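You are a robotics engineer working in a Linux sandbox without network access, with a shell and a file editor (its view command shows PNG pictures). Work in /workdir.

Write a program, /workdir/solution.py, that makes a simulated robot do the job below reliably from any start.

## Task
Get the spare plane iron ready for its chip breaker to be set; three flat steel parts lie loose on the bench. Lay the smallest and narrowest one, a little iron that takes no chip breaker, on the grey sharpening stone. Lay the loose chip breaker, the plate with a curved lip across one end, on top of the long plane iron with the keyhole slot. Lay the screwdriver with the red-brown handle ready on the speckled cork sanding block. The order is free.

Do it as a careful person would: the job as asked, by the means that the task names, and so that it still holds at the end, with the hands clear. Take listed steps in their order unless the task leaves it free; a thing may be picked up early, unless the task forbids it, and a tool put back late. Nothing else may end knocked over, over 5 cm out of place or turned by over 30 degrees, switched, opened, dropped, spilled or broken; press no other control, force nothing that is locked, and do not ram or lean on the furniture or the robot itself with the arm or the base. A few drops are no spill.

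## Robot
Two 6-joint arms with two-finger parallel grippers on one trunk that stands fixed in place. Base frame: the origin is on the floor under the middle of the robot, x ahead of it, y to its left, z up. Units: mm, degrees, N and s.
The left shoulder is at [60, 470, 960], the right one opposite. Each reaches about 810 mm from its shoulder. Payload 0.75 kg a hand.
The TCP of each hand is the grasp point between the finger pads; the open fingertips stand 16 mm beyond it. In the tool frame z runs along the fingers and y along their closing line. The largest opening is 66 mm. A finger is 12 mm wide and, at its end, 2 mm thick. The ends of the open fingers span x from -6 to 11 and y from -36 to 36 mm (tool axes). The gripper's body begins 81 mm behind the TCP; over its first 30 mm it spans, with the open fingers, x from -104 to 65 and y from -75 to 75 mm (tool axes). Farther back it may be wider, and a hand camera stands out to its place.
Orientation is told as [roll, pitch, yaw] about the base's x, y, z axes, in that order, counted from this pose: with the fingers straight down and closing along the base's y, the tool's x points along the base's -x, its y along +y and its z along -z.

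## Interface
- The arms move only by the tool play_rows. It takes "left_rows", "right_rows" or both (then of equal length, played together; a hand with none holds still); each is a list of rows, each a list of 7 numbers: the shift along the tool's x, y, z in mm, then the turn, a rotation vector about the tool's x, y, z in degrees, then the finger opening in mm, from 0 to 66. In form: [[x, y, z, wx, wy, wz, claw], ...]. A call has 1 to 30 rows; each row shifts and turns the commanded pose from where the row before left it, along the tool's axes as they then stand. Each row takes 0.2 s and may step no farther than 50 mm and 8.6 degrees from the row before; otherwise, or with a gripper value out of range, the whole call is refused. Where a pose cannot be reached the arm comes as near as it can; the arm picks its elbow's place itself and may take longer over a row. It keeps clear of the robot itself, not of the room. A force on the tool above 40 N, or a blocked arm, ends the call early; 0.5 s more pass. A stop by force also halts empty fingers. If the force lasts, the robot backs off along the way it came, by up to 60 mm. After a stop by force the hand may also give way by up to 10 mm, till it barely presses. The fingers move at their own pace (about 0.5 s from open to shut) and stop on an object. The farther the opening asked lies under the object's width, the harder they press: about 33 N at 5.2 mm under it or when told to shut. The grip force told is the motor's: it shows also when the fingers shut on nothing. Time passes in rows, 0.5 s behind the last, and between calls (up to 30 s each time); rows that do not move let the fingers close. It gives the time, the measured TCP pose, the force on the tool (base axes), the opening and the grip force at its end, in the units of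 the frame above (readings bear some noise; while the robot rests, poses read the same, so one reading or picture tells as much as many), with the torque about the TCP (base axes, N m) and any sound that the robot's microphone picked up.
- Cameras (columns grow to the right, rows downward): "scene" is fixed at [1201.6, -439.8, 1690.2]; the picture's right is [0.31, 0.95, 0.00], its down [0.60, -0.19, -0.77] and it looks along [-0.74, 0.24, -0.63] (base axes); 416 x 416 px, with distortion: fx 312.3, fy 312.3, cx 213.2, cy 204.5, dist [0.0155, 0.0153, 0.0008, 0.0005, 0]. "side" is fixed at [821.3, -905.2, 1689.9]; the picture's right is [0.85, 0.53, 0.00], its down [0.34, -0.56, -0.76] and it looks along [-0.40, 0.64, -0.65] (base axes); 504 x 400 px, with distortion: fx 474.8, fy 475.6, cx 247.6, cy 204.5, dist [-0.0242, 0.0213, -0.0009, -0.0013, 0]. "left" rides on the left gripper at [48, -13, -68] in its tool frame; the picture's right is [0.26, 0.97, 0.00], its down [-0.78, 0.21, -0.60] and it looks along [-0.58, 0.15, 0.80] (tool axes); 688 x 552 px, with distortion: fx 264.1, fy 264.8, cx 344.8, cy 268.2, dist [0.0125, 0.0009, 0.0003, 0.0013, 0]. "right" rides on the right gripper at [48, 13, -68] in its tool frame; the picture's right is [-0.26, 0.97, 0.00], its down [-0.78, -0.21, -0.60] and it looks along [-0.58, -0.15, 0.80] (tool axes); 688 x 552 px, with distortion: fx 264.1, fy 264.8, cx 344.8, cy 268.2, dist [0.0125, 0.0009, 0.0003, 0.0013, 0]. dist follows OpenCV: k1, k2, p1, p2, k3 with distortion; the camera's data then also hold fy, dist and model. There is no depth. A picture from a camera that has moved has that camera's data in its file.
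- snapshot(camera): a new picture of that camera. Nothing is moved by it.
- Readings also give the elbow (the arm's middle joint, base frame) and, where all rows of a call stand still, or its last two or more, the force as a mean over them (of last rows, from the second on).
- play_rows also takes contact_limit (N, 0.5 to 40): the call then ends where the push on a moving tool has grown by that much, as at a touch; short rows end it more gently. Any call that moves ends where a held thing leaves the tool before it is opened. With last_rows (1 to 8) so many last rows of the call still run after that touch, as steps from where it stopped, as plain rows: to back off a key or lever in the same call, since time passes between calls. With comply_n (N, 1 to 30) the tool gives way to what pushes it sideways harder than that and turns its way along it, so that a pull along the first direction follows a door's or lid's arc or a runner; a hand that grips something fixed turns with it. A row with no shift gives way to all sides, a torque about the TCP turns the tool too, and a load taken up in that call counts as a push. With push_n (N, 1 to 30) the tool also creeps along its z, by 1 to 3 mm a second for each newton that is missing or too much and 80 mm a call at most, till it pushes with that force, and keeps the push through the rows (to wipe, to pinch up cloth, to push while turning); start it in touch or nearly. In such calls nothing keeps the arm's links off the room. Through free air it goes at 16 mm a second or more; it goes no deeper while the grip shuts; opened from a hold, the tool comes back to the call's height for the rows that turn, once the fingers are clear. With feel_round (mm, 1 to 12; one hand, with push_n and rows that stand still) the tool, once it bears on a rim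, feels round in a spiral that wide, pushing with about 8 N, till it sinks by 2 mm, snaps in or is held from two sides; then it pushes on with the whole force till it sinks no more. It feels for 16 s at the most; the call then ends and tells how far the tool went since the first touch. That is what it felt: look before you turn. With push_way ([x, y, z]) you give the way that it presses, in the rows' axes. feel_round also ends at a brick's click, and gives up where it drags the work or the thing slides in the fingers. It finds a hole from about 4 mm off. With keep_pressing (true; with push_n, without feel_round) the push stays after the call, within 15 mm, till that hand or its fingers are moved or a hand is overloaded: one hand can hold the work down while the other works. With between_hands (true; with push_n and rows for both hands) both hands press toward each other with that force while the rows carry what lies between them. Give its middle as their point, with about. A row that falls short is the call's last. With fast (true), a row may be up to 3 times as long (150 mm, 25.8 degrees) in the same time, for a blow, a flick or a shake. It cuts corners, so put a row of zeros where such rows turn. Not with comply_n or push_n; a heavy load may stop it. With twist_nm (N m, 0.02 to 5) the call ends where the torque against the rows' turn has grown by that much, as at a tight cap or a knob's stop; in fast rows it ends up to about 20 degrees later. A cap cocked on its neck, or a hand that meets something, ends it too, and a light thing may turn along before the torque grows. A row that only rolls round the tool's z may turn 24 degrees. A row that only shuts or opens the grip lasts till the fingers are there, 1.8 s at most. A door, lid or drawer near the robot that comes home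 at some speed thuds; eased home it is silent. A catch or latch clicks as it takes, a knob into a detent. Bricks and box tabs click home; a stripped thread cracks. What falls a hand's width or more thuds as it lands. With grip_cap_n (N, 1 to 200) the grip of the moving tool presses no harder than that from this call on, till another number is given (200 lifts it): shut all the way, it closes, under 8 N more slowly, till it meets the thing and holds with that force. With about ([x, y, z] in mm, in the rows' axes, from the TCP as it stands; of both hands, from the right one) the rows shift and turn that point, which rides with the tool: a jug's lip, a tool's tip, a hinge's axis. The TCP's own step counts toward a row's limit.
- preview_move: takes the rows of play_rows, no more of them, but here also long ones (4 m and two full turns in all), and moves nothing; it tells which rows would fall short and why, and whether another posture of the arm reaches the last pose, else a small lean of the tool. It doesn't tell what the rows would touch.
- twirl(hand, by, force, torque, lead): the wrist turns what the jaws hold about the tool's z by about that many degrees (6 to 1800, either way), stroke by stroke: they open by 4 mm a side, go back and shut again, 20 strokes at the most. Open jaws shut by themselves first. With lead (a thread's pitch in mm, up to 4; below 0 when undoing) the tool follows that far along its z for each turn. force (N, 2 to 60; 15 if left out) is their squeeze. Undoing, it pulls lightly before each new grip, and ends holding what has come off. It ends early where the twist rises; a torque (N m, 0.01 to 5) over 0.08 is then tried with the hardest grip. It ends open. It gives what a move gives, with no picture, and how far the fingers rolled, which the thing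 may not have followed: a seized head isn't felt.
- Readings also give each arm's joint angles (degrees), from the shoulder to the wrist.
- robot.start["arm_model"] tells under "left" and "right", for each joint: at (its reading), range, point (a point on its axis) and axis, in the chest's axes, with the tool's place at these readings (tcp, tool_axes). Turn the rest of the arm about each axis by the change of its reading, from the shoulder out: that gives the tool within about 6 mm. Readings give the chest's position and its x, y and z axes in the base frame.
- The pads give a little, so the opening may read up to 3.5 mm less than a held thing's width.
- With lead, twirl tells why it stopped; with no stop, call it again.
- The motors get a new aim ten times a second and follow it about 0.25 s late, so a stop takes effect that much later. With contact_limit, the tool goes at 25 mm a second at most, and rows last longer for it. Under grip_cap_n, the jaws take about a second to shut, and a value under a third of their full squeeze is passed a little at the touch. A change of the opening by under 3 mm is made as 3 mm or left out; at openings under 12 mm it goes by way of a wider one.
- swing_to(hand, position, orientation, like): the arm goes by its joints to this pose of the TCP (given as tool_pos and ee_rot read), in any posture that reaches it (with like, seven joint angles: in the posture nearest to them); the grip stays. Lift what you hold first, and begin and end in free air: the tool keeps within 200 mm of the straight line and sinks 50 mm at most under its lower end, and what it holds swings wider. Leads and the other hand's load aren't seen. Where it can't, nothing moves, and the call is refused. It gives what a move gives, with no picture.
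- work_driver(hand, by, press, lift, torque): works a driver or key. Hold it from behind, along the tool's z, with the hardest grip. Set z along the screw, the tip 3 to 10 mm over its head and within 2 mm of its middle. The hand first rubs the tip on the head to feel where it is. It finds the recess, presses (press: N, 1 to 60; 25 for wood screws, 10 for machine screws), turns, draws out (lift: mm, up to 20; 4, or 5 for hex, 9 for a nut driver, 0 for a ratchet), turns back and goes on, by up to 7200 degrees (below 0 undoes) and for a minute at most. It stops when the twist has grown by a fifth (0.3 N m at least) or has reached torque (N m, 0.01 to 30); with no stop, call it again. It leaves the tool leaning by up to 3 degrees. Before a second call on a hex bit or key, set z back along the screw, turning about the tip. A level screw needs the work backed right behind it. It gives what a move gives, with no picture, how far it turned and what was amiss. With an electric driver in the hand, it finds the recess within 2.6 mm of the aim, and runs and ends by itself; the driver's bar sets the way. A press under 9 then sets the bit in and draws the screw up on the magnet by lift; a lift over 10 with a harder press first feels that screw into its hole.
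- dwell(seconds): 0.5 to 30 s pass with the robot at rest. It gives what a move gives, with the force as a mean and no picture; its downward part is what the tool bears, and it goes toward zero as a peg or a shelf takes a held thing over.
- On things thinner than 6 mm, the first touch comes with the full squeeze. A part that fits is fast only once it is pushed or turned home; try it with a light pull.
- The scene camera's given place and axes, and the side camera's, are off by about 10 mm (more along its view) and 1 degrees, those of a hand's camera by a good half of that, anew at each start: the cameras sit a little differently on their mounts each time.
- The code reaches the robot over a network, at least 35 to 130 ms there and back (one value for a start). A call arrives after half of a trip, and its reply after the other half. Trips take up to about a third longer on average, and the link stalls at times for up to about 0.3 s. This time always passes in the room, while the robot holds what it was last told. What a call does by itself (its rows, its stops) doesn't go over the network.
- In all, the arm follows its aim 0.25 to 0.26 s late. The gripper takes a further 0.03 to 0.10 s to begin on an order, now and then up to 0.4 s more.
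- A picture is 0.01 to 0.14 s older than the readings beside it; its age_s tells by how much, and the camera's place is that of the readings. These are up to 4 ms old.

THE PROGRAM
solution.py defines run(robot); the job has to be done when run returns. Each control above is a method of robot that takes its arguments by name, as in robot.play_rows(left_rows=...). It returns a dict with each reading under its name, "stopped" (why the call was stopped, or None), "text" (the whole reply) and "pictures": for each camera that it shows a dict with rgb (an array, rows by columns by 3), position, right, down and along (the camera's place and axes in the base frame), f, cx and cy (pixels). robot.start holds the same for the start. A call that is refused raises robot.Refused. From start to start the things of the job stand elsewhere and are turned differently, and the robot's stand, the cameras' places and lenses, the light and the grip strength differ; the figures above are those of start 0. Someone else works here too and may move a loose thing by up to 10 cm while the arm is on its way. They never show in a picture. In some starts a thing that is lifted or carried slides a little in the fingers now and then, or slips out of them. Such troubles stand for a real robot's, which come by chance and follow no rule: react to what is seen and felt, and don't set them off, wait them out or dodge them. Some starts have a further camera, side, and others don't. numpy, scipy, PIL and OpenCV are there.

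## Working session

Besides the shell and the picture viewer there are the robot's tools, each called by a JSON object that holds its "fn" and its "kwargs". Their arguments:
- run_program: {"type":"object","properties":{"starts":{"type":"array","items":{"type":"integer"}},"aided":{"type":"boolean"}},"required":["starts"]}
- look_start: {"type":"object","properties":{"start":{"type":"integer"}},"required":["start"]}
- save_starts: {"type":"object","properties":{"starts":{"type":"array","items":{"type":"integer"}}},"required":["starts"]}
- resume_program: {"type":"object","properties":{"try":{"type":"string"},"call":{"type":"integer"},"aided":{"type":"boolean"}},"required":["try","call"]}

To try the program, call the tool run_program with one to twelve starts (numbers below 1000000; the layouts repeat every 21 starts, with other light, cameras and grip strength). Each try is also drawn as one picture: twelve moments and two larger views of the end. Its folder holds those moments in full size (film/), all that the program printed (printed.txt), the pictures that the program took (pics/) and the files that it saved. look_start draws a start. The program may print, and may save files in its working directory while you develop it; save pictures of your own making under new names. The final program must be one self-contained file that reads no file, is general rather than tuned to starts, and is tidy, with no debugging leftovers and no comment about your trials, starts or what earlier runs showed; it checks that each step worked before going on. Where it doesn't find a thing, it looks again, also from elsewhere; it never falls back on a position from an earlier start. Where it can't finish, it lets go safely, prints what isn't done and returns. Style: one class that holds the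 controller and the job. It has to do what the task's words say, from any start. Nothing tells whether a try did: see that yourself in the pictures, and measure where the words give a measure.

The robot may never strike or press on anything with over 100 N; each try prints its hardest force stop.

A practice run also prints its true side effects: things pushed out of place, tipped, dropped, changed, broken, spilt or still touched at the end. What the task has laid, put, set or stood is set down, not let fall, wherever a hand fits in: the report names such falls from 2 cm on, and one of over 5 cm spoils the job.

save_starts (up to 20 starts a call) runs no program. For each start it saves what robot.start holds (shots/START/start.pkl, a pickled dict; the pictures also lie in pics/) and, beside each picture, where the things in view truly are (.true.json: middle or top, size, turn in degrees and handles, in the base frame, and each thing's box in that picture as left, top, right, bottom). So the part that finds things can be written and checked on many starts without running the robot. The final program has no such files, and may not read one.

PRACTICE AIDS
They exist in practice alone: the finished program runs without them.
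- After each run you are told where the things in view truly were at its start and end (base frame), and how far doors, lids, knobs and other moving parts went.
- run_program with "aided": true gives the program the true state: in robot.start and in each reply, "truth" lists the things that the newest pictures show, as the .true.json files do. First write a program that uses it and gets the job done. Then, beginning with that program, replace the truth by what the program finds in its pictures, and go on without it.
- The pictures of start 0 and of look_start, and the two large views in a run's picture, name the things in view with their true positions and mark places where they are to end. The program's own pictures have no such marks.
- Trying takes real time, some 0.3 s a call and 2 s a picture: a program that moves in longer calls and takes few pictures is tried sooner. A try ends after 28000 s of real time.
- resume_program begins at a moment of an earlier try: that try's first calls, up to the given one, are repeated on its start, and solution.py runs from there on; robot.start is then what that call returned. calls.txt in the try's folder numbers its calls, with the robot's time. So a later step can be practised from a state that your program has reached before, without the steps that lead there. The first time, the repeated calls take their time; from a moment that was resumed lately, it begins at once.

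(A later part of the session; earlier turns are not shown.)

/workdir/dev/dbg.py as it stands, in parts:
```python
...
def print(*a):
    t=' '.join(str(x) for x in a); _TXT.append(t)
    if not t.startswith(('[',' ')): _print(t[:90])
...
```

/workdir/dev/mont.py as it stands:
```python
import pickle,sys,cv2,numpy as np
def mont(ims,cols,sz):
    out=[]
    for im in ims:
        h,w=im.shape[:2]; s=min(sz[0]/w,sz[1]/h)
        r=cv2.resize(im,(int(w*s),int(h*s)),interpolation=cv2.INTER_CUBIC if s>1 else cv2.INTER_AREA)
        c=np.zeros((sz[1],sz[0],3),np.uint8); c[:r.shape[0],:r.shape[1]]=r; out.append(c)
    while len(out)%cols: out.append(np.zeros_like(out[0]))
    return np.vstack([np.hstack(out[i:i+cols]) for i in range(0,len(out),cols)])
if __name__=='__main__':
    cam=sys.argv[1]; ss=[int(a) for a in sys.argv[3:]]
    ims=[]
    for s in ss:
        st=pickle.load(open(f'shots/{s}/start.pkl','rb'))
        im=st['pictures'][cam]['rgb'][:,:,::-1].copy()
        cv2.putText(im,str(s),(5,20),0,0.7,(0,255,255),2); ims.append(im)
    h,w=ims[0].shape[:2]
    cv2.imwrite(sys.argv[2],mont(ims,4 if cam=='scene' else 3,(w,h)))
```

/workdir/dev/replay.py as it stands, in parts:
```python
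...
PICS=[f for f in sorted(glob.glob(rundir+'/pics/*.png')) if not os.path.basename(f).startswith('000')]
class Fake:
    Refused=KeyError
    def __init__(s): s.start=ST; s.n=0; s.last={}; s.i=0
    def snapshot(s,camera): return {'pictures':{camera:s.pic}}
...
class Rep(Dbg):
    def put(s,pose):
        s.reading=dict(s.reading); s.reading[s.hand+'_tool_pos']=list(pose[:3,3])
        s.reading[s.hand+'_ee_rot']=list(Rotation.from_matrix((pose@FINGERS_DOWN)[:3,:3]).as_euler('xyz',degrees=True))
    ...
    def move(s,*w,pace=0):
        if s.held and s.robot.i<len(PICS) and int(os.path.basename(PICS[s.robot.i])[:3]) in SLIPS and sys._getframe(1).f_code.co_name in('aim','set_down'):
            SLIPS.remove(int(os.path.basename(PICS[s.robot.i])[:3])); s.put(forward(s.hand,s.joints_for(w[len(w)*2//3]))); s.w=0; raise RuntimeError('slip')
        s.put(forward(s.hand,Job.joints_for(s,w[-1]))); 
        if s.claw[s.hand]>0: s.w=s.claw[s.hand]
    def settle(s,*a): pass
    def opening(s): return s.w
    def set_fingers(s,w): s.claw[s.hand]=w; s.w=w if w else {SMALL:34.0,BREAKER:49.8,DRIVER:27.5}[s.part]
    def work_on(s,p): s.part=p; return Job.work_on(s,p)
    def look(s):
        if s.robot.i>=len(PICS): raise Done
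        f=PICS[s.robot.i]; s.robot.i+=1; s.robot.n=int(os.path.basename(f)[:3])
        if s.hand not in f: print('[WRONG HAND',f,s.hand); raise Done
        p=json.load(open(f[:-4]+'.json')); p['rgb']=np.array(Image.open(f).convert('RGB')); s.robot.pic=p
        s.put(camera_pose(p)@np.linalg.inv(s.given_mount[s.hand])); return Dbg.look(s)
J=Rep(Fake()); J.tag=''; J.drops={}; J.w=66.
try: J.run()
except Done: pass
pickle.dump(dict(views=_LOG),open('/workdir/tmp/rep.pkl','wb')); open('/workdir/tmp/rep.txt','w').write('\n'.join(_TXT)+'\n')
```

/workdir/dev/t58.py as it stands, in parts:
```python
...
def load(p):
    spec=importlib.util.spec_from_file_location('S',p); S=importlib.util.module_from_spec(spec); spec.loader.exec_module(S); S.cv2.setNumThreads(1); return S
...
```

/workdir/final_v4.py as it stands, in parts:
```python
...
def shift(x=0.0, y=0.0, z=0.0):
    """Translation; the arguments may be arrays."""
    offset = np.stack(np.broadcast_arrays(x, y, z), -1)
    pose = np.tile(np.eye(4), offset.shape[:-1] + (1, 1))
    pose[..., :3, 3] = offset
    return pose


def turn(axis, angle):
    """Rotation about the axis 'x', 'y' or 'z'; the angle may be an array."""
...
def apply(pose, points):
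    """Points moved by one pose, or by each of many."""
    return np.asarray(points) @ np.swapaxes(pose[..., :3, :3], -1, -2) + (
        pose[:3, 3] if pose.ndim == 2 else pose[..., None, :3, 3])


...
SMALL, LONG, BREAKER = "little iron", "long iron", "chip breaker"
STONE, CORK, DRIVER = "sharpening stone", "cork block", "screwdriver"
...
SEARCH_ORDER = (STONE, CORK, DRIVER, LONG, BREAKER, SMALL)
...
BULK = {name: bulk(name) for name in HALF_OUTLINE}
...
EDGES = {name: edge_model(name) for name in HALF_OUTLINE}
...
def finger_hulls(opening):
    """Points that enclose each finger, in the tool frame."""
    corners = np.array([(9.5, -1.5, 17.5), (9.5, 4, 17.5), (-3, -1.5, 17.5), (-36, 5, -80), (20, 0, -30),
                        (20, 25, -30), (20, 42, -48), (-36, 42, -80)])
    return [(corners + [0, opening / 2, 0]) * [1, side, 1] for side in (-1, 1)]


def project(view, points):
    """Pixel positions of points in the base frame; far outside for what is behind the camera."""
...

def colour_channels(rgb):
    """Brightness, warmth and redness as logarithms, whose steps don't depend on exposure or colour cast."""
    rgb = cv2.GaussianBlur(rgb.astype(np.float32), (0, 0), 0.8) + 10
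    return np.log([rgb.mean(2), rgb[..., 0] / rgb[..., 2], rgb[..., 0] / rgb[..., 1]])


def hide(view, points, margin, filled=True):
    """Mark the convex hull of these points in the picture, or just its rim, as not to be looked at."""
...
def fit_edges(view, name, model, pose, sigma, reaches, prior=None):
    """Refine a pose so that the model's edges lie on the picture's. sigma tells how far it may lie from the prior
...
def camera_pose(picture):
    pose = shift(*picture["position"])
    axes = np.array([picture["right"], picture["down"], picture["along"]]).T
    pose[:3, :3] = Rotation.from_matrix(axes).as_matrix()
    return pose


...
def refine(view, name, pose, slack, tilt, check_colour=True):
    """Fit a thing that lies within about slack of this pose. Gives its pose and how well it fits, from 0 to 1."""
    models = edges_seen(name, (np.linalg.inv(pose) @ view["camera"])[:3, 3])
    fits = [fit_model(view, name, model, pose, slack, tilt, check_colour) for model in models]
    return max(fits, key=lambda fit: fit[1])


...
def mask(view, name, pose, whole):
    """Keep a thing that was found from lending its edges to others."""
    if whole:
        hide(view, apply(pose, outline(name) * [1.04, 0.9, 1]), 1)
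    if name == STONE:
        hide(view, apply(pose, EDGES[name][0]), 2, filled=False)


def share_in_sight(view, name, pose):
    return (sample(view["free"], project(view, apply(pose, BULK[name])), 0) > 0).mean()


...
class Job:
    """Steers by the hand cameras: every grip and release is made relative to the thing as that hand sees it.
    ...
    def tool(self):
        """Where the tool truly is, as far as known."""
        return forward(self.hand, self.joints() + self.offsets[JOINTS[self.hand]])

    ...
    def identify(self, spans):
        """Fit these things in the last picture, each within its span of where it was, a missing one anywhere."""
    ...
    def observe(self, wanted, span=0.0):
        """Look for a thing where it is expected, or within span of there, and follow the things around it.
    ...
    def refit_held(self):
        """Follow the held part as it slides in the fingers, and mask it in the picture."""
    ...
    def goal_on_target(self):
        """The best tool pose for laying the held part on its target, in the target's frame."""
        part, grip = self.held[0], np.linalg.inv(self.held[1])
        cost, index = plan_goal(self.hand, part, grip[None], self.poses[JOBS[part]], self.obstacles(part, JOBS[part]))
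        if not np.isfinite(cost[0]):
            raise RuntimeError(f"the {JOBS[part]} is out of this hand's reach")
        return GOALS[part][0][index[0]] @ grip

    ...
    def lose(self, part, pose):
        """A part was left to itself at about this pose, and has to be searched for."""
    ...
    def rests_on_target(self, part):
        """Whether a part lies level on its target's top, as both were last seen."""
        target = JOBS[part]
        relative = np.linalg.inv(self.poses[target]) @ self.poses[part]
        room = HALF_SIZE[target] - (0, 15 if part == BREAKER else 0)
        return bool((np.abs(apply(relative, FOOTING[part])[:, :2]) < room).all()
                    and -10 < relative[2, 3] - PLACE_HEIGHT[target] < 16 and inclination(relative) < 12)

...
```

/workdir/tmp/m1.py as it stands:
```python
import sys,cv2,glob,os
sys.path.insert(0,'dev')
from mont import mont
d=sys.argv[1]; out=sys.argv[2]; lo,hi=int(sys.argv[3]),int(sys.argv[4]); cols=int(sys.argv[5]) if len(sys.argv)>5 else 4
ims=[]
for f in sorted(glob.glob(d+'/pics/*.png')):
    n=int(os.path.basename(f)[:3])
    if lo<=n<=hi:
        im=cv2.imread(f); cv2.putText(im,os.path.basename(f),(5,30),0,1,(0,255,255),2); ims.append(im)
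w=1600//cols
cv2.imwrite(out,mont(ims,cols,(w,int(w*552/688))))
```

View /workdir/tmp/a.png

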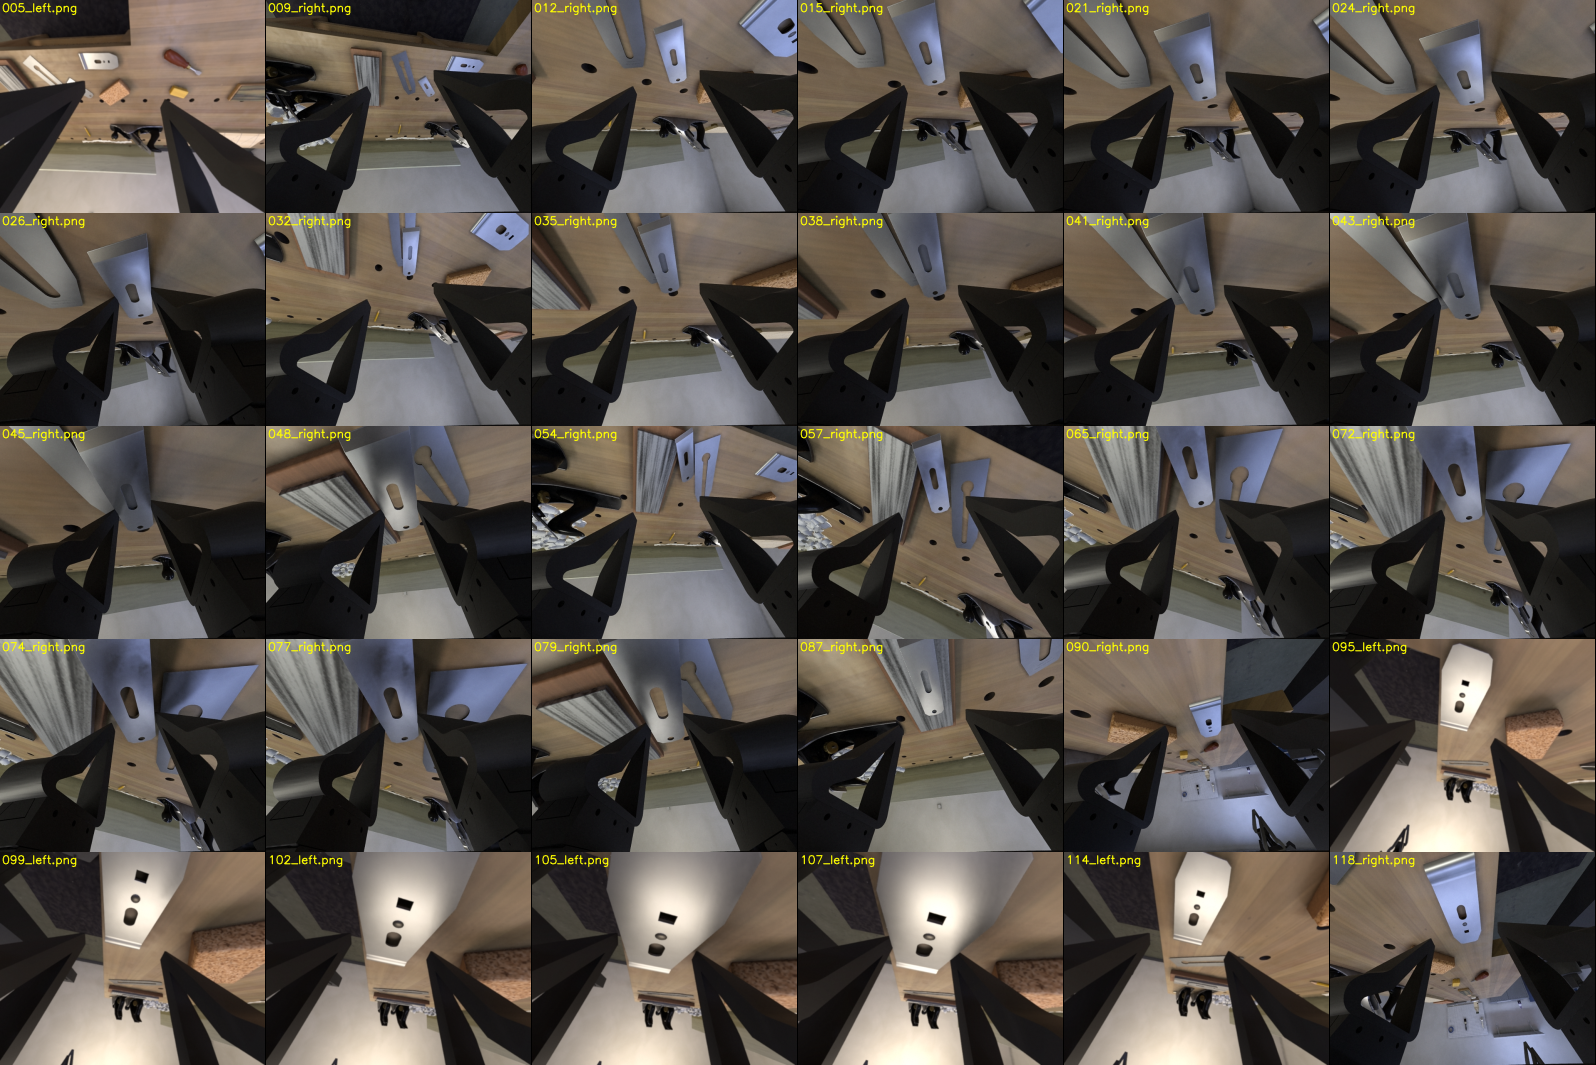

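```bash
cd /workdir && time python dev/replay.py final_v4.py runs/040_start2044 2044 32 54; sed 's/ lean \[[^]]*\]//; s/  */ /g; s/ F \[[^]]*\]//' tmp/rep.txt | awk '/^\[145/{f=1} f' | cut -c1-170 | head -120; tail -3 tmp/rep.txt
```

```text
transfer failed: slip
transfer failed: slip
transfer failed: it has moved
transfer failed: it isn't where it was
[ 87   0.0] == recover 
[ 87   0.0] == survey 
[WRONG HAND runs/040_start2044/pics/090_right.png left
real	0m24.962s
user	0m24.199s
sys	0m0.204s
```

```bash
cd /workdir && sed 's/ lean \[[^]]*\]//; s/  */ /g; s/ F \[[^]]*\]//; s/ tw \[[^]]*\]//' tmp/rep.txt | awk '/^\[ 48/{f=1} f' | cut -c1-150 | head -70
```

```text
[ 48 0.0] held q0.98 [-0.1 -0.2 -0. -0.3 -0.1 -0. ] tip in part [2.9 0. 1.4] r tip [ 467.2 -183.3 932. ] dir -1 w 34.0
[ 48 0.0] see r tip [ 467.4 -183.1 932.3] dir -1 w 34.0 mt 0.88
 sharpenin q0.93 at [ 540.6 -260.6 879.1 -0.5] d [-1.4 3. -1.9 -0.1]
 long iron q0.93 at [ 505.7 -123.3 879.2 29.4] d [-0.1 2.6 0.4 2.7]
[ 48 0.0] == set_down 
transfer failed: slip
[ 48 0.0] == recover 
[ 48 0.0] == survey 
[ 54 0.0] see r tip [ 445.7 -270.5 1067.8] dir 28 w 66.0 mt 0.88
 sharpenin q0.95 at [ 542.7 -265.9 878.8 -0.5] d [ 2.1 -5.2 -0.2 -0. ]
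 chip brea q0.99 at [446. 76.2 877.7 89.3] d [-1.6 0.9 1.4 0.1]
 (little ir q0.54)
 long iron q1.00 at [ 506.9 -125.1 880.8 29.1] d [ 0.1 -2.2 1.7 -0.3]
[ 57 0.0] see r tip [ 467.2 -182.7 969.7] dir 35 w 66.0 mt 0.88
 sharpenin q0.84 at [ 542.1 -262.8 880.3 -0.6] d [-0.6 3.1 1.4 -0.1]
 little ir q0.99 at [ 473.8 -196.5 894.1 31.5] d [-20.7 69.1 -11.9 3.6]
 long iron q0.99 at [ 506.9 -123.7 878.8 29.2] d [ 0.7 1.2 -2. 0.1]
 plan little iron 7.4 right [ 0. 25. 0.] None
[ 57 0.0] == inspect little iron
[ 65 0.0] see r tip [ 482.8 -178.8 927.8] dir 39 w 66.0 mt 0.88
 (sharpenin q0.51)
 little ir q0.99 at [ 473.5 -196.3 893.2 31.8] d [ 0.1 0.6 -0.8 -0. ]
 long iron q0.79 at [ 506.6 -123.2 879. 29.2] d [-0. 0.6 0.2 -0. ]
 plan little iron 6.4 right [ 0. 15. 10.] None
[ 65 0.0] == grasp little iron
 room [4.4 1.5]
[ 72 0.0] see r tip [ 483.1 -188. 902.2] dir 39 w 40.9 mt 0.88
 (sharpenin q0.48)
 little ir q0.99 at [ 473.6 -196.6 892.9 31.8] d [-0. -0.2 -0.3 -0. ]
 long iron q0.87 at [ 506.7 -123.4 879. 29.2] d [-0.1 -0.2 0. -0. ]
[ 74 0.0] see r tip [ 484.2 -193.3 890.5] dir 39 w 40.9 mt 0.88
 (sharpenin q0.50)
 little ir q1.00 at [ 473.6 -196.4 892.8 31.9] d [ 0.1 0.2 -0.1 0. ]
 long iron q0.88 at [ 506.6 -123.3 879. 29.2] d [-0. 0.2 0. 0. ]
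[ 77 0.0] see r tip [ 485. -193.9 891. ] dir 39 w 40.9 mt 0.88
 (sharpenin q0.49)
 little ir q1.00 at [ 475.6 -199.1 893.4 30.2] d [ 0.1 -3.4 -0.3 -1.6]
 long iron q0.88 at [ 506.6 -123.5 879.3 29.2] d [-0.1 -0.2 0.2 0. ]
[ 79 0.0] see r tip [ 468.8 -181.1 929.4] dir 0 w 40.9 mt 0.88
 sharpenin q0.92 at [ 540.9 -260.3 879.7 -0.5] d [-1.6 2.5 -1.4 0. ]
 (long iron q0.58)
transfer failed: it has moved
[ 79 0.0] == recover 
[ 79 0.0] == survey 
 plan little iron 7.5 right [ 0. 25. 20.] None
[ 79 0.0] == inspect little iron
[ 87 0.0] see r tip [ 527.3 -259.3 977.1] dir -0 w 66.0 mt 0.88
 sharpenin q0.99 at [ 543.2 -264.8 878.8 -0.3] d [ 2.4 -4.4 -0.9 0.3]
 (little ir q0.52)
transfer failed: it isn't where it was
[ 87 0.0] == recover 
[ 87 0.0] == survey 
[WRONG HAND runs/040_start2044/pics/090_right.png left
```

```bash
cd /workdir && sed -i 's|w\[len(w)\*2//3\]|w[len(w)*2//3 if s.robot.n<40 else len(w)//4]|' dev/replay.py && python dev/replay.py final_v4.py runs/040_start2044 2044 32 54; sed 's/ lean \[[^]]*\]//; s/  */ /g; s/ F \[[^]]*\]//' tmp/rep.txt | awk '/^\[145/{f=1} f' | cut -c1-150 | head -130; tail -3 tmp/rep.txt
```

```text
transfer failed: slip
transfer failed: slip
transfer failed: it has moved
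transfer failed: it isn't where it was
[ 87   0.0] == recover 
[ 87   0.0] == survey 
[WRONG HAND runs/040_start2044/pics/090_right.png left
```

```bash
cd /workdir && python - <<'E'
s=open('dev/replay.py').read()
s=s.replace("    def settle(s,*a): pass","    def lose(s,p,pose): Job.lose(s,p,shift(474,-196.5,920)@turn('z',31.5) if s.robot.n==48 else pose)\n    def settle(s,*a): pass")
open('dev/replay.py','w').write(s)
E
python dev/replay.py final_v4.py runs/040_start2044 2044 32 54; sed 's/ lean \[[^]]*\]//; s/  */ /g; s/ F \[[^]]*\]//' tmp/rep.txt | awk '/^\[145/{f=1} f' | cut -c1-150 | head -130; tail -3 tmp/rep.txt
```

```text
transfer failed: slip
transfer failed: slip
transfer failed: it has moved
transfer failed: it isn't where it was
[ 87   0.0] == recover 
[ 87   0.0] == survey 
[WRONG HAND runs/040_start2044/pics/090_right.png left
```

```bash
cd /workdir && python - <<'E'
s=open('dev/replay.py').read()
s=s.replace("class Fake:","SKIP=[int(a) for a in os.environ.get('SKIP','0 0').split()]; PICS=[f for f in PICS if not SKIP[0]<=int(os.path.basename(f)[:3])<=SKIP[1]]\nclass Fake:")
s=s.replace("return Job.work_on(s,p)","return True if SKIP[0] and p==SMALL else Job.work_on(s,p)")
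open('dev/replay.py','w').write(s)
E
SKIP="12 87" python dev/replay.py final_v4.py runs/040_start2044 2044; sed 's/ lean \[[^]]*\]//; s/  */ /g; s/ F \[[^]]*\]//' tmp/rep.txt | awk '/^\[145/{f=1} f' | cut -c1-150 | head -130; tail -3 tmp/rep.txt
```

```text
transfer failed: it isn't where it was
[ 90   0.0] == recover 
[ 90   0.0] == survey 
[WRONG HAND runs/040_start2044/pics/095_left.png right
```

```bash
cd /workdir && sed 's/  */ /g; s/ F \[[^]]*\]//' tmp/rep.txt | cut -c1-170 | head -30; echo; sed 's/  */ /g; s/ F \[[^]]*\]//' runs/041_start2044/dbg.txt | cut -c1-170 | head -24
```

```text
[ 0 0.0] == survey 
[ 5 0.0] see l tip [ 380.7 197.8 1148.2] dir -18 w 66.0 tw [ 0.1 0. 0.1 -0.2 -0.2 -0.1] mt 0.87
 cork bloc q0.92 at [556.2 114.4 881.3 125.1] d lean [ 0.2 -1.5]
 screwdriv q0.82 at [ 467.3 354. 872.2 -120.6] d lean [-0. 1.7]
 (long iron q0.48)
 chip brea q0.93 at [441.4 82.9 881.6 88.9] d lean [-0.4 -0.6]
 (little ir q0.35)
[ 9 0.0] see r tip [ 379.9 -197.4 1147.1] dir 18 w 66.0 tw [-0.2 -0. 0.2 0.7 -0.7 0.2] mt 0.76
 sharpenin q1.00 at [ 537.7 -287.3 885.2 -3.6] d lean [-2.4 0.1]
 long iron q1.00 at [ 512.1 -149.4 878.4 23.5] d lean [-0.6 1.4]
 little ir q1.00 at [554.8 -57.5 882.1 38.3] d lean [-0.3 2.7]
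[ 9 0.0] == survey 
 plan chip breaker 6.2 right [ 0. 35. -20.] None
[ 9 0.0] == inspect chip breaker
[ 90 0.0] see r tip [441.5 27.7 934.5] dir 87 w 66.0 tw [-0.2 -0. 0.2 0.7 -0.7 0.2] mt 0.76
 (cork bloc q0.40)
 (chip brea q0.78)
transfer failed: it isn't where it was
[ 90 0.0] == recover 
[ 90 0.0] == survey 
[WRONG HAND runs/040_start2044/pics/095_left.png right

[ 2 3.1] == survey 
[ 4 5.1] see l tip [ 380.3 197.5 1148.3] dir -18 w 66.1 tw [ 0.1 -0. 0.1 -0.3 -0.2 -0.1] mt 0.87
 (sharpenin q0.34)
 cork bloc q0.94 at [556.4 113.9 880.5 125.2] d lean [-0.1 -1.7]
 screwdriv q0.82 at [ 466.5 353.3 871.6 -120.6] d lean [-0. 1.8]
 (long iron q0.49)
 chip brea q0.93 at [441. 82.1 881.7 89.1] d lean [-0.3 -0.7]
 (little ir q0.58)
[ 7 12.6] see r tip [ 379.4 -196.8 1146.1] dir 18 w 66.1 tw [-0.2 -0. 0.2 0.8 -0.7 0.2] mt 0.79
 sharpenin q1.00 at [ 537.7 -287.5 885.2 -3.6] d lean [-2.3 -0.1]
 long iron q1.00 at [ 512.1 -149.4 878.6 23.4] d lean [-0.6 1.3]
 little ir q1.00 at [554.8 -57.5 882.3 38.3] d lean [-0.8 2.7]
[ 7 12.6] == survey 
 plan little iron 2.1 right [ 0. 25. -10.] None
[ 7 12.6] == inspect little iron
[ 9 16.1] see r tip [528.9 -77.7 952.4] dir 40 w 66.1 tw [-0.5 -0.2 0.2 2.1 -1.1 -1.9] mt 0.92
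 chip brea q0.90 at [445.2 79.8 875.5 88.8] d [-2.2 -4.2 -6.1 -0.2] lean [0.1 0.5]
 little ir q1.00 at [547.4 -31.7 880.5 41.1] d [10.2 24.9 -1.8 2.8] lean [-0.4 1. ]
 (long iron q0.33)
 plan little iron 0.7 right [ 0. 30. -10.] None
[ 9 16.1] == grasp little iron
 room [10. 10.]
[ 11 19.8] settle [0.1 2.1 2.7] -> [0.1 2.1 2.7] [-0.1 -0.2 0.1] 0
[ 12 19.8] see r tip [540.8 -36. 922.9] dir 41 w 54.9 tw [-0.6 -0.1 0.2 2.6 -1.4 -2.5] mt 0.92
```

```bash
cd /workdir && python - <<'E'
s=open('dev/replay.py').read()
s=s.replace("J=Rep(Fake())","""_lf=locate_fallen
def locate_fallen(view,name,poses,tilt):
    r=_lf(view,name,poses,tilt)
    if r is None and J.robot.n==54:
        L=pickle.load(open('/workdir/tmp/p57.pkl','rb')); r,q=refine(view,name,L,8,8,False); print('[forced',q); r=r if q>0.5 else L
    return r
J=Rep(Fake())""")
open('dev/replay.py','w').write(s)
E
python dev/replay.py final_v4.py runs/040_start2044 2044 32 54 >/dev/null 2>&1; python - <<'E'
import pickle,sys
sys.dont_write_bytecode=True
exec(open('/workdir/final_v4.py').read())
p=shift(473.8,-196.5,894.1)@turn('z',31.5)
pickle.dump(p,open('/workdir/tmp/p57.pkl','wb'))
E
python dev/replay.py final_v4.py runs/040_start2044 2044 32 54; grep forced tmp/rep.txt; sed 's/ lean \[[^]]*\]//; s/  */ /g; s/ F \[[^]]*\]//' tmp/rep.txt | awk '/^\[145/{f=1} f' | cut -c1-150 | head -130; tail -3 tmp/rep.txt
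```

```text
transfer failed: slip
transfer failed: slip
transfer failed: it has moved
transfer failed: it isn't where it was
[ 87   0.0] == recover 
[ 87   0.0] == survey 
[WRONG HAND runs/040_start2044/pics/090_right.png left
```

```bash
cd /workdir && sed 's/ lean \[[^]]*\]//; s/  */ /g; s/ F \[[^]]*\]//; s/ tw \[[^]]*\]//' tmp/rep.txt | awk '/^\[ 54/{f=1} f' | cut -c1-150 | head -40; sed -n 36,66p runs/040_start2044/calls.txt | tr '\n' ';'
```

```text
[ 54 0.0] see r tip [ 445.7 -270.5 1067.8] dir 28 w 66.0 mt 0.88
 sharpenin q0.95 at [ 542.7 -265.9 878.8 -0.5] d [ 2.1 -5.2 -0.2 -0. ]
 chip brea q0.99 at [446. 76.2 877.7 89.3] d [-1.6 0.9 1.4 0.1]
 little ir q0.83 at [ 473.7 -198.5 895.2 31.7] d [-1.1 -1.1 -1.7 0.2]
 long iron q1.00 at [ 506.9 -125.1 880.8 29.1] d [ 0.1 -2.2 1.7 -0.3]
 plan little iron 6.3 right [ 0. 25. 0.] None
[ 54 0.0] == inspect little iron
[ 57 0.0] see r tip [ 467.1 -182.8 969.8] dir 35 w 66.0 mt 0.88
 sharpenin q0.84 at [ 542. -262.9 880.2 -0.6] d [-0.8 3. 1.4 -0.1]
 little ir q0.99 at [ 473.6 -196.6 894.1 31.5] d [ 1.2 1.8 -0.3 -0. ]
 long iron q0.99 at [ 506.9 -123.8 878.8 29.2] d [ 0.6 1.2 -2. 0.1]
 plan little iron 5.5 right [ 0. 25. 0.] None
[ 57 0.0] == grasp little iron
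 room [ 1.7 10. ]
[ 65 0.0] see r tip [ 482.8 -178.7 927.8] dir 39 w 46.7 mt 0.88
 sharpenin q0.93 at [ 537.1 -261.8 879.7 -0.5] d [-4.9 1.1 -0.5 0.1]
 little ir q0.99 at [ 473.4 -196.2 893.2 31.7] d [ 0.2 0.6 -0.7 -0. ]
 long iron q0.90 at [ 506.6 -123.2 879.1 29.2] d [ 0.1 0.7 0.3 -0. ]
[ 72 0.0] see r tip [ 483.2 -188. 902.2] dir 39 w 46.7 mt 0.88
 (sharpenin q0.47)
 little ir q1.00 at [ 473.6 -196.6 893. 31.8] d [ 0. -0.3 -0.4 -0. ]
 long iron q0.89 at [ 506.7 -123.4 879. 29.1] d [-0. -0.2 -0. -0. ]
[ 74 0.0] see r tip [ 484.2 -193.3 890.5] dir 39 w 46.7 mt 0.88
 (sharpenin q0.49)
 little ir q1.00 at [ 473.6 -196.4 892.8 31.8] d [ 0.2 0.2 -0.1 0. ]
 long iron q0.90 at [ 506.7 -123.3 879. 29.1] d [ 0. 0.2 -0. -0. ]
[ 77 0.0] see r tip [ 485. -193.8 891. ] dir 39 w 46.7 mt 0.88
 (sharpenin q0.48)
 little ir q1.00 at [ 475.7 -199.1 893.4 30.1] d [ 0.2 -3.4 -0.3 -1.6]
 long iron q0.83 at [ 506.7 -123.5 879.3 29.2] d [-0.1 -0.2 0.3 0. ]
 room [1.5 3.9]
[ 79 0.0] see r tip [ 468.7 -181.1 929.4] dir 0 w 40.4 mt 0.88
 sharpenin q0.92 at [ 540.8 -260.4 879.7 -0.6] d [ 3.4 1.4 -0.6 -0.1]
 (long iron q0.58)
transfer failed: it has moved
[ 79 0.0] == recover 
[ 79 0.0] == survey 
 plan little iron 5.2 right [ 0. 15. 20.] None
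[ 79 0.0] == inspect little iron
[ 87 0.0] see r tip [ 527.3 -259.3 977. ] dir -0 w 66.0 mt 0.88
36 48.1 s play_rows;37 48.2 s snapshot;38 51.1 s play_rows;39 51.2 s snapshot;40 54.9 s play_rows;41 55.7 s swing_to;42 56.8 s play_rows;43 58.8 s play_rows;44 58.9 s snapshot;45 64.1 s play_rows;46 64.2 s snapshot;47 66.5 s play_rows;48 68.0 s play_rows;49 69.0 s play_rows;50 70.0 s play_rows;51 71.0 s play_rows;52 72.0 s play_rows;53 72.1 s snapshot;54 74.0 s play_rows;55 75.0 s play_rows;56 76.0 s play_rows;57 77.0 s play_rows;58 78.0 s play_rows;59 78.1 s snapshot;60 80.4 s play_rows;61 80.5 s snapshot;62 82.4 s play_rows;63 82.5 s snapshot;64 85.8 s play_rows;65 85.9 s snapshot;66 91.6 s play_rows;
```

```bash
cd /workdir && cat > dev/rep2044.py <<'E'
import sys,os
prog=sys.argv[1]; sys.argv=['',prog,'/workdir/runs/040_start2044','2044']
exec(open('/workdir/dev/replay.py').read().split('_lf=locate_fallen')[0])
ALL={int(os.path.basename(f)[:3]):f for f in PICS}
J=Rep(Fake()); J.tag=''; J.drops={}; J.w=66.
def at(n,w=66.):
    global PICS
    PICS=[ALL[n]]; J.robot.i=0; J.hand='left' if 'left' in ALL[n] else 'right'; J.w=w; J.claw[J.hand]=w
    p=json.load(open(ALL[n][:-4]+'.json')); J.put(camera_pose(p)@np.linalg.inv(J.given_mount[J.hand]))
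def sv(n):
    at(n); view=J.look(); J.identify({name:120*(name in J.missing or share_in_sight(view,name,J.poses[name])>0.6) for name in SEARCH_ORDER})
def ob(n,p,span=0,w=66.): at(n,w); return J.observe(p,span)
def gone(p): J.sightings.pop(p); J.poses.pop(p); J.missing.add(p)
sv(5); sv(9); ob(12,SMALL,130); ob(15,SMALL,0,55); ob(21,SMALL,0,55)
J.sightings.pop(SMALL); J.poses[SMALL]=shift(539,-264,906); ob(87,SMALL,130)
ob(90,BREAKER,130); ob(95,BREAKER,130); ob(99,BREAKER); ob(102,BREAKER); ob(105,BREAKER)
J.sightings.pop(BREAKER); J.poses[BREAKER]=shift(496,-132,882)@turn('z',29); ob(141,BREAKER,130)
ob(145,DRIVER,130); ob(148,DRIVER,0,51); ob(151,DRIVER,0,51); ob(154,DRIVER,0,51)
it=np.linalg.inv(J.tool())@J.poses[DRIVER]; J.held=DRIVER,shift(y=-it[1,3])@it; del J.sightings[DRIVER]
at(156,27.5); J.look(); J.refit_held(); ob(158,CORK,130,27.5)
J.poses[DRIVER]=J.poses[CORK]@J.goal_on_target()@J.held[1]; J.held=None
print('[found',ob(165,DRIVER,130),J.rests_on_target(DRIVER)); 
J.missing.add(CORK)
for n in (167,170,173,176,180,183,187,190,194):
    sv(n); print('[missing',J.missing)
print('[found',ob(197,DRIVER,130),J.rests_on_target(DRIVER))
pickle.dump(dict(views=_LOG),open('/workdir/tmp/rep.pkl','wb')); open('/workdir/tmp/rep.txt','w').write('\n'.join(_TXT)+'\n')
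E
python dev/rep2044.py final_v4.py;  sed 's/  */ /g; s/ F \[[^]]*\]//' tmp/rep.txt | awk '/^\[145/{f=1} f' | cut -c1-150 | head -130
```

```text
[145 0.0] see l tip [438.8 301. 954.8] dir 58 w 66.0 tw [ 0.5 -0.3 -0.2 -1.1 -0.2 -1.1] mt 0.90
 screwdriv q0.99 at [ 460.4 346.1 880.2 -119.5] d [ 6. -0.1 7.4 0.1] lean [-0. 1.2]
[148 0.0] see l tip [447.5 320.3 927.5] dir 61 w 51.0 tw [ 0.5 -0.3 -0.2 -1.2 -0.2 -1.1] mt 0.90
 screwdriv q0.99 at [ 460.4 344.9 881.4 -119.5] d [ 1. 0.6 1.2 -0. ] lean [-0. 0.7]
[151 0.0] see l tip [446.2 319.5 899.7] dir 61 w 51.0 tw [ 0.5 -0.3 -0.2 -1.2 -0.2 -1.1] mt 0.90
 screwdriv q0.97 at [ 460.7 344.8 881.8 -119.5] d [-0. 0.3 0.4 -0. ] lean [0. 0.5]
[154 0.0] see l tip [447.7 318.4 889. ] dir 61 w 51.0 tw [ 0.5 -0.3 -0.2 -1.2 -0.2 -1.1] mt 0.90
 screwdriv q0.96 at [ 460.4 344.3 881.7 -119.5] d [ 0.6 0. -0.1 0. ] lean [0. 0.5]
[156 0.0] held q0.95 [0.5 0.2 0.4 0.1 0.3 0.1] tip in part [28.2 -0.2 6.9] l tip [448.2 319.3 888.2] dir 61 w 27.5
[158 0.0] held q0.90 [ 0.9 -0.1 -0.8 0.1 -0.1 0.7] tip in part [27.3 -0.4 7.7] l tip [587.1 207. 962.5] dir -48 w 27.5
[158 0.0] see l tip [587.1 207. 962.5] dir -48 w 27.5 tw [ 0.5 -0.3 -0.2 -1.2 -0.2 -1.1] mt 0.90
 (cork bloc q0.64)
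[165 0.0] see l tip [527.9 153. 987.4] dir -44 w 66.0 tw [ 0.6 -0.3 -0.2 -1.4 -0.3 -1.1] mt 0.90
 cork bloc q0.76 at [563.8 106.5 878.5 126.1] d [-1.4 -1.7 -1.2 0.5] lean [-0.5 -0.5]
 screwdriv q0.98 at [565. 117.8 909.4 136.2] d [ 16.6 -16.5 -0.3 0.5] lean [-0. 1.]
[found {'screwdriver', 'cork block'} False
[167 0.0] see l tip [ 494.6 170.3 1067.1] dir -34 w 66.0 tw [ 0.5 -0.3 -0.1 -1.4 -0.2 -0.5] mt 0.90
 cork bloc q0.74 at [561.8 107.2 878.6 125.8] d [ 1.8 1.3 0.1 -0.3] lean [ 0.2 -0.2]
 screwdriv q0.82 at [565.4 117.6 904.6 135.6] d [-0.4 -0.1 -4.9 -0.6] lean [0. 0.6]
 chip brea q0.90 at [ 499.9 -129. 880.2 29.5] d [-0.1 -0.9 0.3 0.2] lean [-2.7 -0.1]
 little ir q0.91 at [ 542.1 -260.2 905.4 -0.3] d [ 1. -0.4 -0.4 -0.4] lean [ 0.1 -0.1]
 long iron q0.82 at [ 504.8 -120.1 886.8 31.8] d [4.7 4. 4. 2. ] lean [-0.2 0.1]
[missing set()
[170 0.0] see l tip [ 378.5 199.5 1146.8] dir -18 w 66.0 tw [ 0.5 -0.3 -0.1 -1.4 -0.2 -0.5] mt 0.90
 cork bloc q0.76 at [558.4 109.1 881.4 125.7] d [ 3.5 1.7 2.7 -0. ] lean [-0.4 -0.3]
 screwdriv q0.94 at [561.7 119.5 908. 134.3] d [ 3.9 1.3 3.4 -1.3] lean [ 0. -0.]
 (chip brea q0.46)
 (long iron q0.76)
[missing set()
[173 0.0] see r tip [ 381. -199.8 1145.5] dir 18 w 66.0 tw [-0.7 -0.2 0.5 2.7 -1.8 -3.7] mt 0.88
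 sharpenin q1.00 at [ 542.9 -263.7 881.4 0.6] d [-0.7 1.3 1.6 0. ] lean [-0.2 0.2]
 chip brea q0.91 at [ 498.4 -128. 882.5 29.7] d [-1. 1.7 2.4 0.2] lean [-0.2 0.3]
 little ir q0.91 at [ 543.8 -259.2 904.6 0. ] d [ 1.4 1. -0.6 0.3] lean [ 0.2 -0.4]
 long iron q0.90 at [ 504.9 -124.1 883.5 30. ] d [-2.2 -3.4 -3.2 -1.8] lean [-0.2 1.4]
[missing set()
[176 0.0] see l tip [ 279.2 289.6 1143.7] dir -5 w 66.0 tw [ 0.5 -0.3 -0. -1.4 -0.3 -0.4] mt 0.90
 cork bloc q0.71 at [557.1 109.1 880.8 124.2] d [ 1. 0.7 -0.6 -1.4] lean [ 0.1 -0.1]
 screwdriv q1.00 at [581.2 109.9 886.8 134.8] d [-20.2 -7.6 -21.2 0.6] lean [ 0. -0.]
[missing set()
[180 0.0] see r tip [ 281.6 -289.3 1141. ] dir 5 w 66.0 tw [-0.7 -0.2 0.5 2.7 -1.8 -3.6] mt 0.88
 sharpenin q1.00 at [ 539.2 -264.7 880.3 0.5] d [-3.6 -1. -1. -0.1] lean [0.1 0. ]
 little ir q0.92 at [ 540.6 -258.9 904.7 -0.4] d [-3.1 0.3 0.2 -0.4] lean [0.1 0.1]
[missing set()
[183 0.0] see l tip [ 447.7 219.4 1131.9] dir 0 w 66.0 tw [ 0.5 -0.4 -0.1 -1.4 -0.3 -0.5] mt 0.90
 (cork bloc q0.62)
 screwdriv q0.99 at [573.3 115. 893.4 134.7] d [ 9.3 1.8 6.5 -0.1] lean [-0.4 4.4]
[missing set()
[187 0.0] see r tip [ 451.8 -218.7 1131.9] dir 0 w 66.0 tw [-0.7 -0.2 0.5 2.8 -1.7 -3.4] mt 0.88
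 sharpenin q1.00 at [ 541.1 -263.9 881. 0.5] d [ 1.9 0.8 0.6 -0.1] lean [-0. -0.4]
 cork bloc q0.82 at [559.8 101.6 880.6 127.5] d [-8. 2.3 -0.1 3.1] lean [-0.3 0.4]
 chip brea q0.98 at [ 498.4 -127.8 881.7 29.6] d [ 0.1 0.3 -0.7 0. ] lean [0. 0.3]
 little ir q0.91 at [ 542.9 -259.4 904. 0.3] d [ 2.3 -0.6 -0.8 0.6] lean [ 0.4 -0.2]
 long iron q0.86 at [ 504.9 -124.4 881.8 30.1] d [-0.1 -0. -1.6 0.2] lean [0.1 0.2]
[missing set()
[190 0.0] see l tip [ 369.5 96.7 1113.6] dir -35 w 66.0 tw [ 0.5 -0.3 -0.1 -1.5 -0.3 -0.4] mt 0.90
 sharpenin q0.81 at [ 542.1 -259.4 879.3 -0.4] d [ 1. 4.4 -1.6 -0.9] lean [-0.1 -0.1]
 (cork bloc q0.67)
 screwdriv q0.96 at [571.2 120.2 897.3 134.8] d [ 5.9 -2.5 3.7 0. ] lean [ 0. -0.1]
 chip brea q0.95 at [ 496.9 -126.2 883.4 28.4] d [-0.5 2.2 1.7 -1.2] lean [-1.7 -0.5]
 long iron q0.84 at [ 507. -127.2 880.7 31.4] d [ 0.4 -3.5 -1.1 1.3] lean [-0. 0.3]
[missing set()
[194 0.0] see r tip [ 372. -93.7 1112.1] dir 36 w 66.0 tw [-0.7 -0.2 0.5 2.9 -1.7 -3.3] mt 0.88
 sharpenin q0.99 at [ 540.3 -261.5 882.1 -0. ] d [-1.7 -2.1 2.8 0.4] lean [-1.1 0.5]
 cork bloc q0.78 at [557.4 110. 878.9 126.1] d [ 8.1 -2.7 -2.1 -1.3] lean [-0.1 0.3]
 screwdriv q0.91 at [552.2 193. 880.4 -72.4] d [ 65. -37.8 -16.9 152.7] lean [-0. -0.3]
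 chip brea q0.99 at [ 497.7 -126.4 882.3 29.3] d [ 0.6 -0.6 -1.1 0.9] lean [-0. 0.3]
 little ir q0.92 at [ 542.5 -258.8 904.2 0. ] d [-0.3 0.3 0.3 -0.2] lean [ 0.1 -0.1]
 long iron q0.89 at [ 506.7 -122.7 878.2 29.9] d [ 2.1 4. -2.5 -1.5] lean [ 0.2 -0.1]
[missing set()
[197 0.0] see l tip [544.6 158.5 977.2] dir -45 w 66.0 tw [ 0.5 -0.4 -0.1 -1.5 -0.2 -0.4] mt 0.90
 cork bloc q0.72 at [561.7 106.3 877.8 125.3] d [-5.5 -1.3 -1.1 -0.8] lean [0.2 0.1]
 screwdriv q0.85 at [563. 117.2 909.9 135.4] d [ 75.6 -12.6 29.5 -152.2] lean [-0. 0.6]
[found {'screwdriver', 'cork block'} False
```

```bash
cd /workdir && cat > dev/t60.py <<'E'
import sys,pickle
sys.dont_write_bytecode=True
exec(open(sys.argv[1]).read())
from PIL import Image
L=pickle.load(open('/workdir/tmp/rep.pkl','rb'))['views']
ims=[]
for r in L:
    if r['n'] not in (158,165,167,183,190,197): continue
    v=dict(r['view']); v['channels']=colour_channels(v['rgb']); v['free']=np.zeros(v['rgb'].shape[:2],np.uint8); v['free'][4:-4,4:-4]=1
    for h in finger_hulls(r['w']): hide(v,apply(v['tool'],h),3)
    P={**r['before'],**r['found']}
    if r.get('held2'): hide(v,apply(v['tool']@r['held2'][1],np.vstack([BULK[DRIVER],BULK[DRIVER]-[0,0,4]])),3)
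    elif DRIVER in r['found']: mask(v,DRIVER,r['found'][DRIVER],True)
    S=3; im=cv2.resize(v['rgb'],None,fx=S,fy=S,interpolation=cv2.INTER_CUBIC)
    scale=v['f']/np.linalg.norm(v['camera'][:3,3]-P[CORK][:3,3]); reaches=np.r_[np.clip(5*scale,4,30),np.geomspace(np.clip(5*scale,4,30),np.clip(1.1*scale,2,3.5),5)]
    pose,ins,fits=fit_edges(v,CORK,EDGES[CORK],P[CORK],[7.5,7.5,5,2,2,3.5],reaches)
    px=project(v,apply(pose,EDGES[CORK][0]))
    for (x,y),a,b in zip(px,ins,fits): cv2.circle(im,(int(S*x+1),int(S*y+1)),2,(0,255,0) if b else (255,0,255) if a else (90,90,90),-1)
    c=px.mean(0)*S; x0=int(np.clip(c[0]-260,0,im.shape[1]-520)); y0=int(np.clip(c[1]-350,0,im.shape[0]-700))
    im=im[y0:y0+700,x0:x0+520].copy(); cv2.putText(im,str(r['n']),(5,30),0,1,(255,255,0),2); ims.append(im)
Image.fromarray(np.vstack([np.hstack(ims[:3]),np.hstack(ims[3:])])).save('/workdir/tmp/a.png')
E
python dev/t60.py final_v4.py
```

```text
(no output)
```

View /workdir/tmp/a.png

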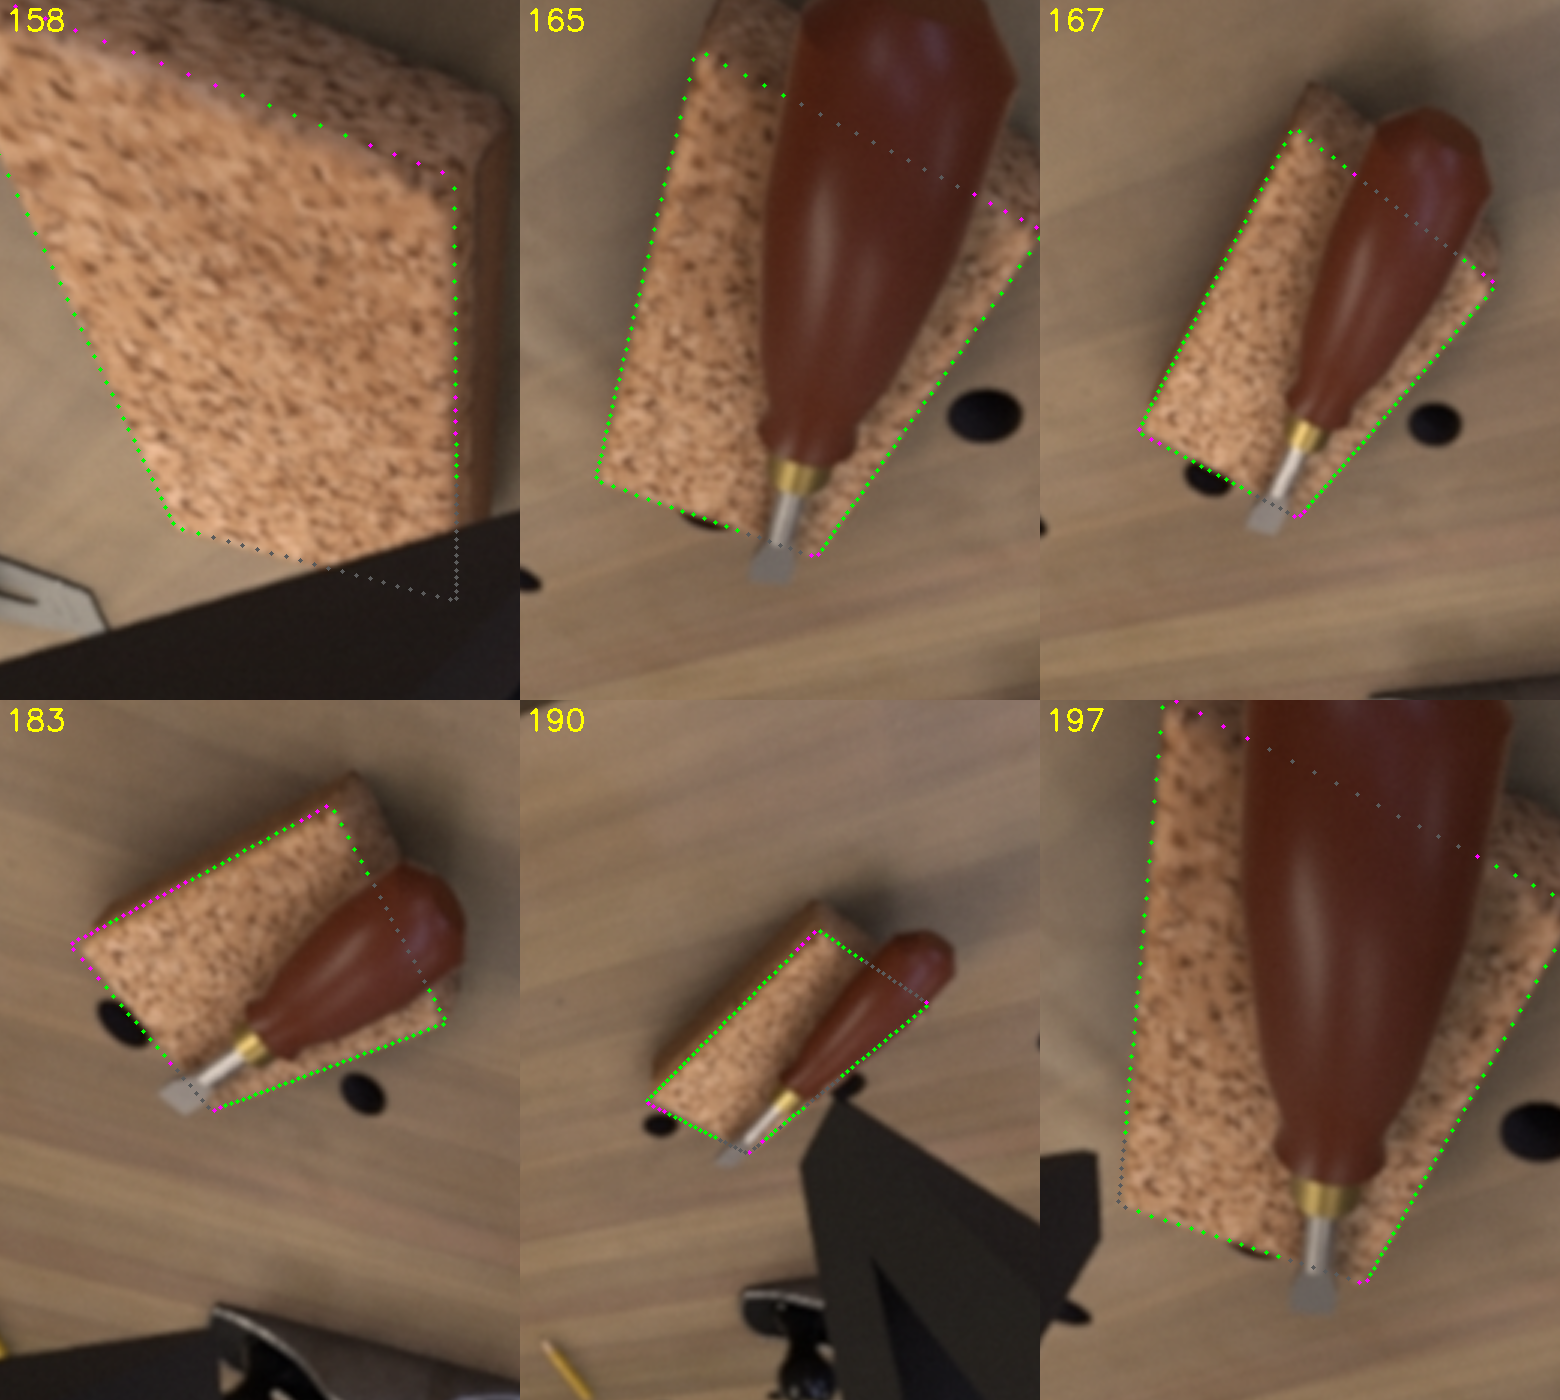

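```bash
cd /workdir && python tmp/m1.py runs/040_start2044 tmp/b.png 220 360 6
```

```text
(no output)
```

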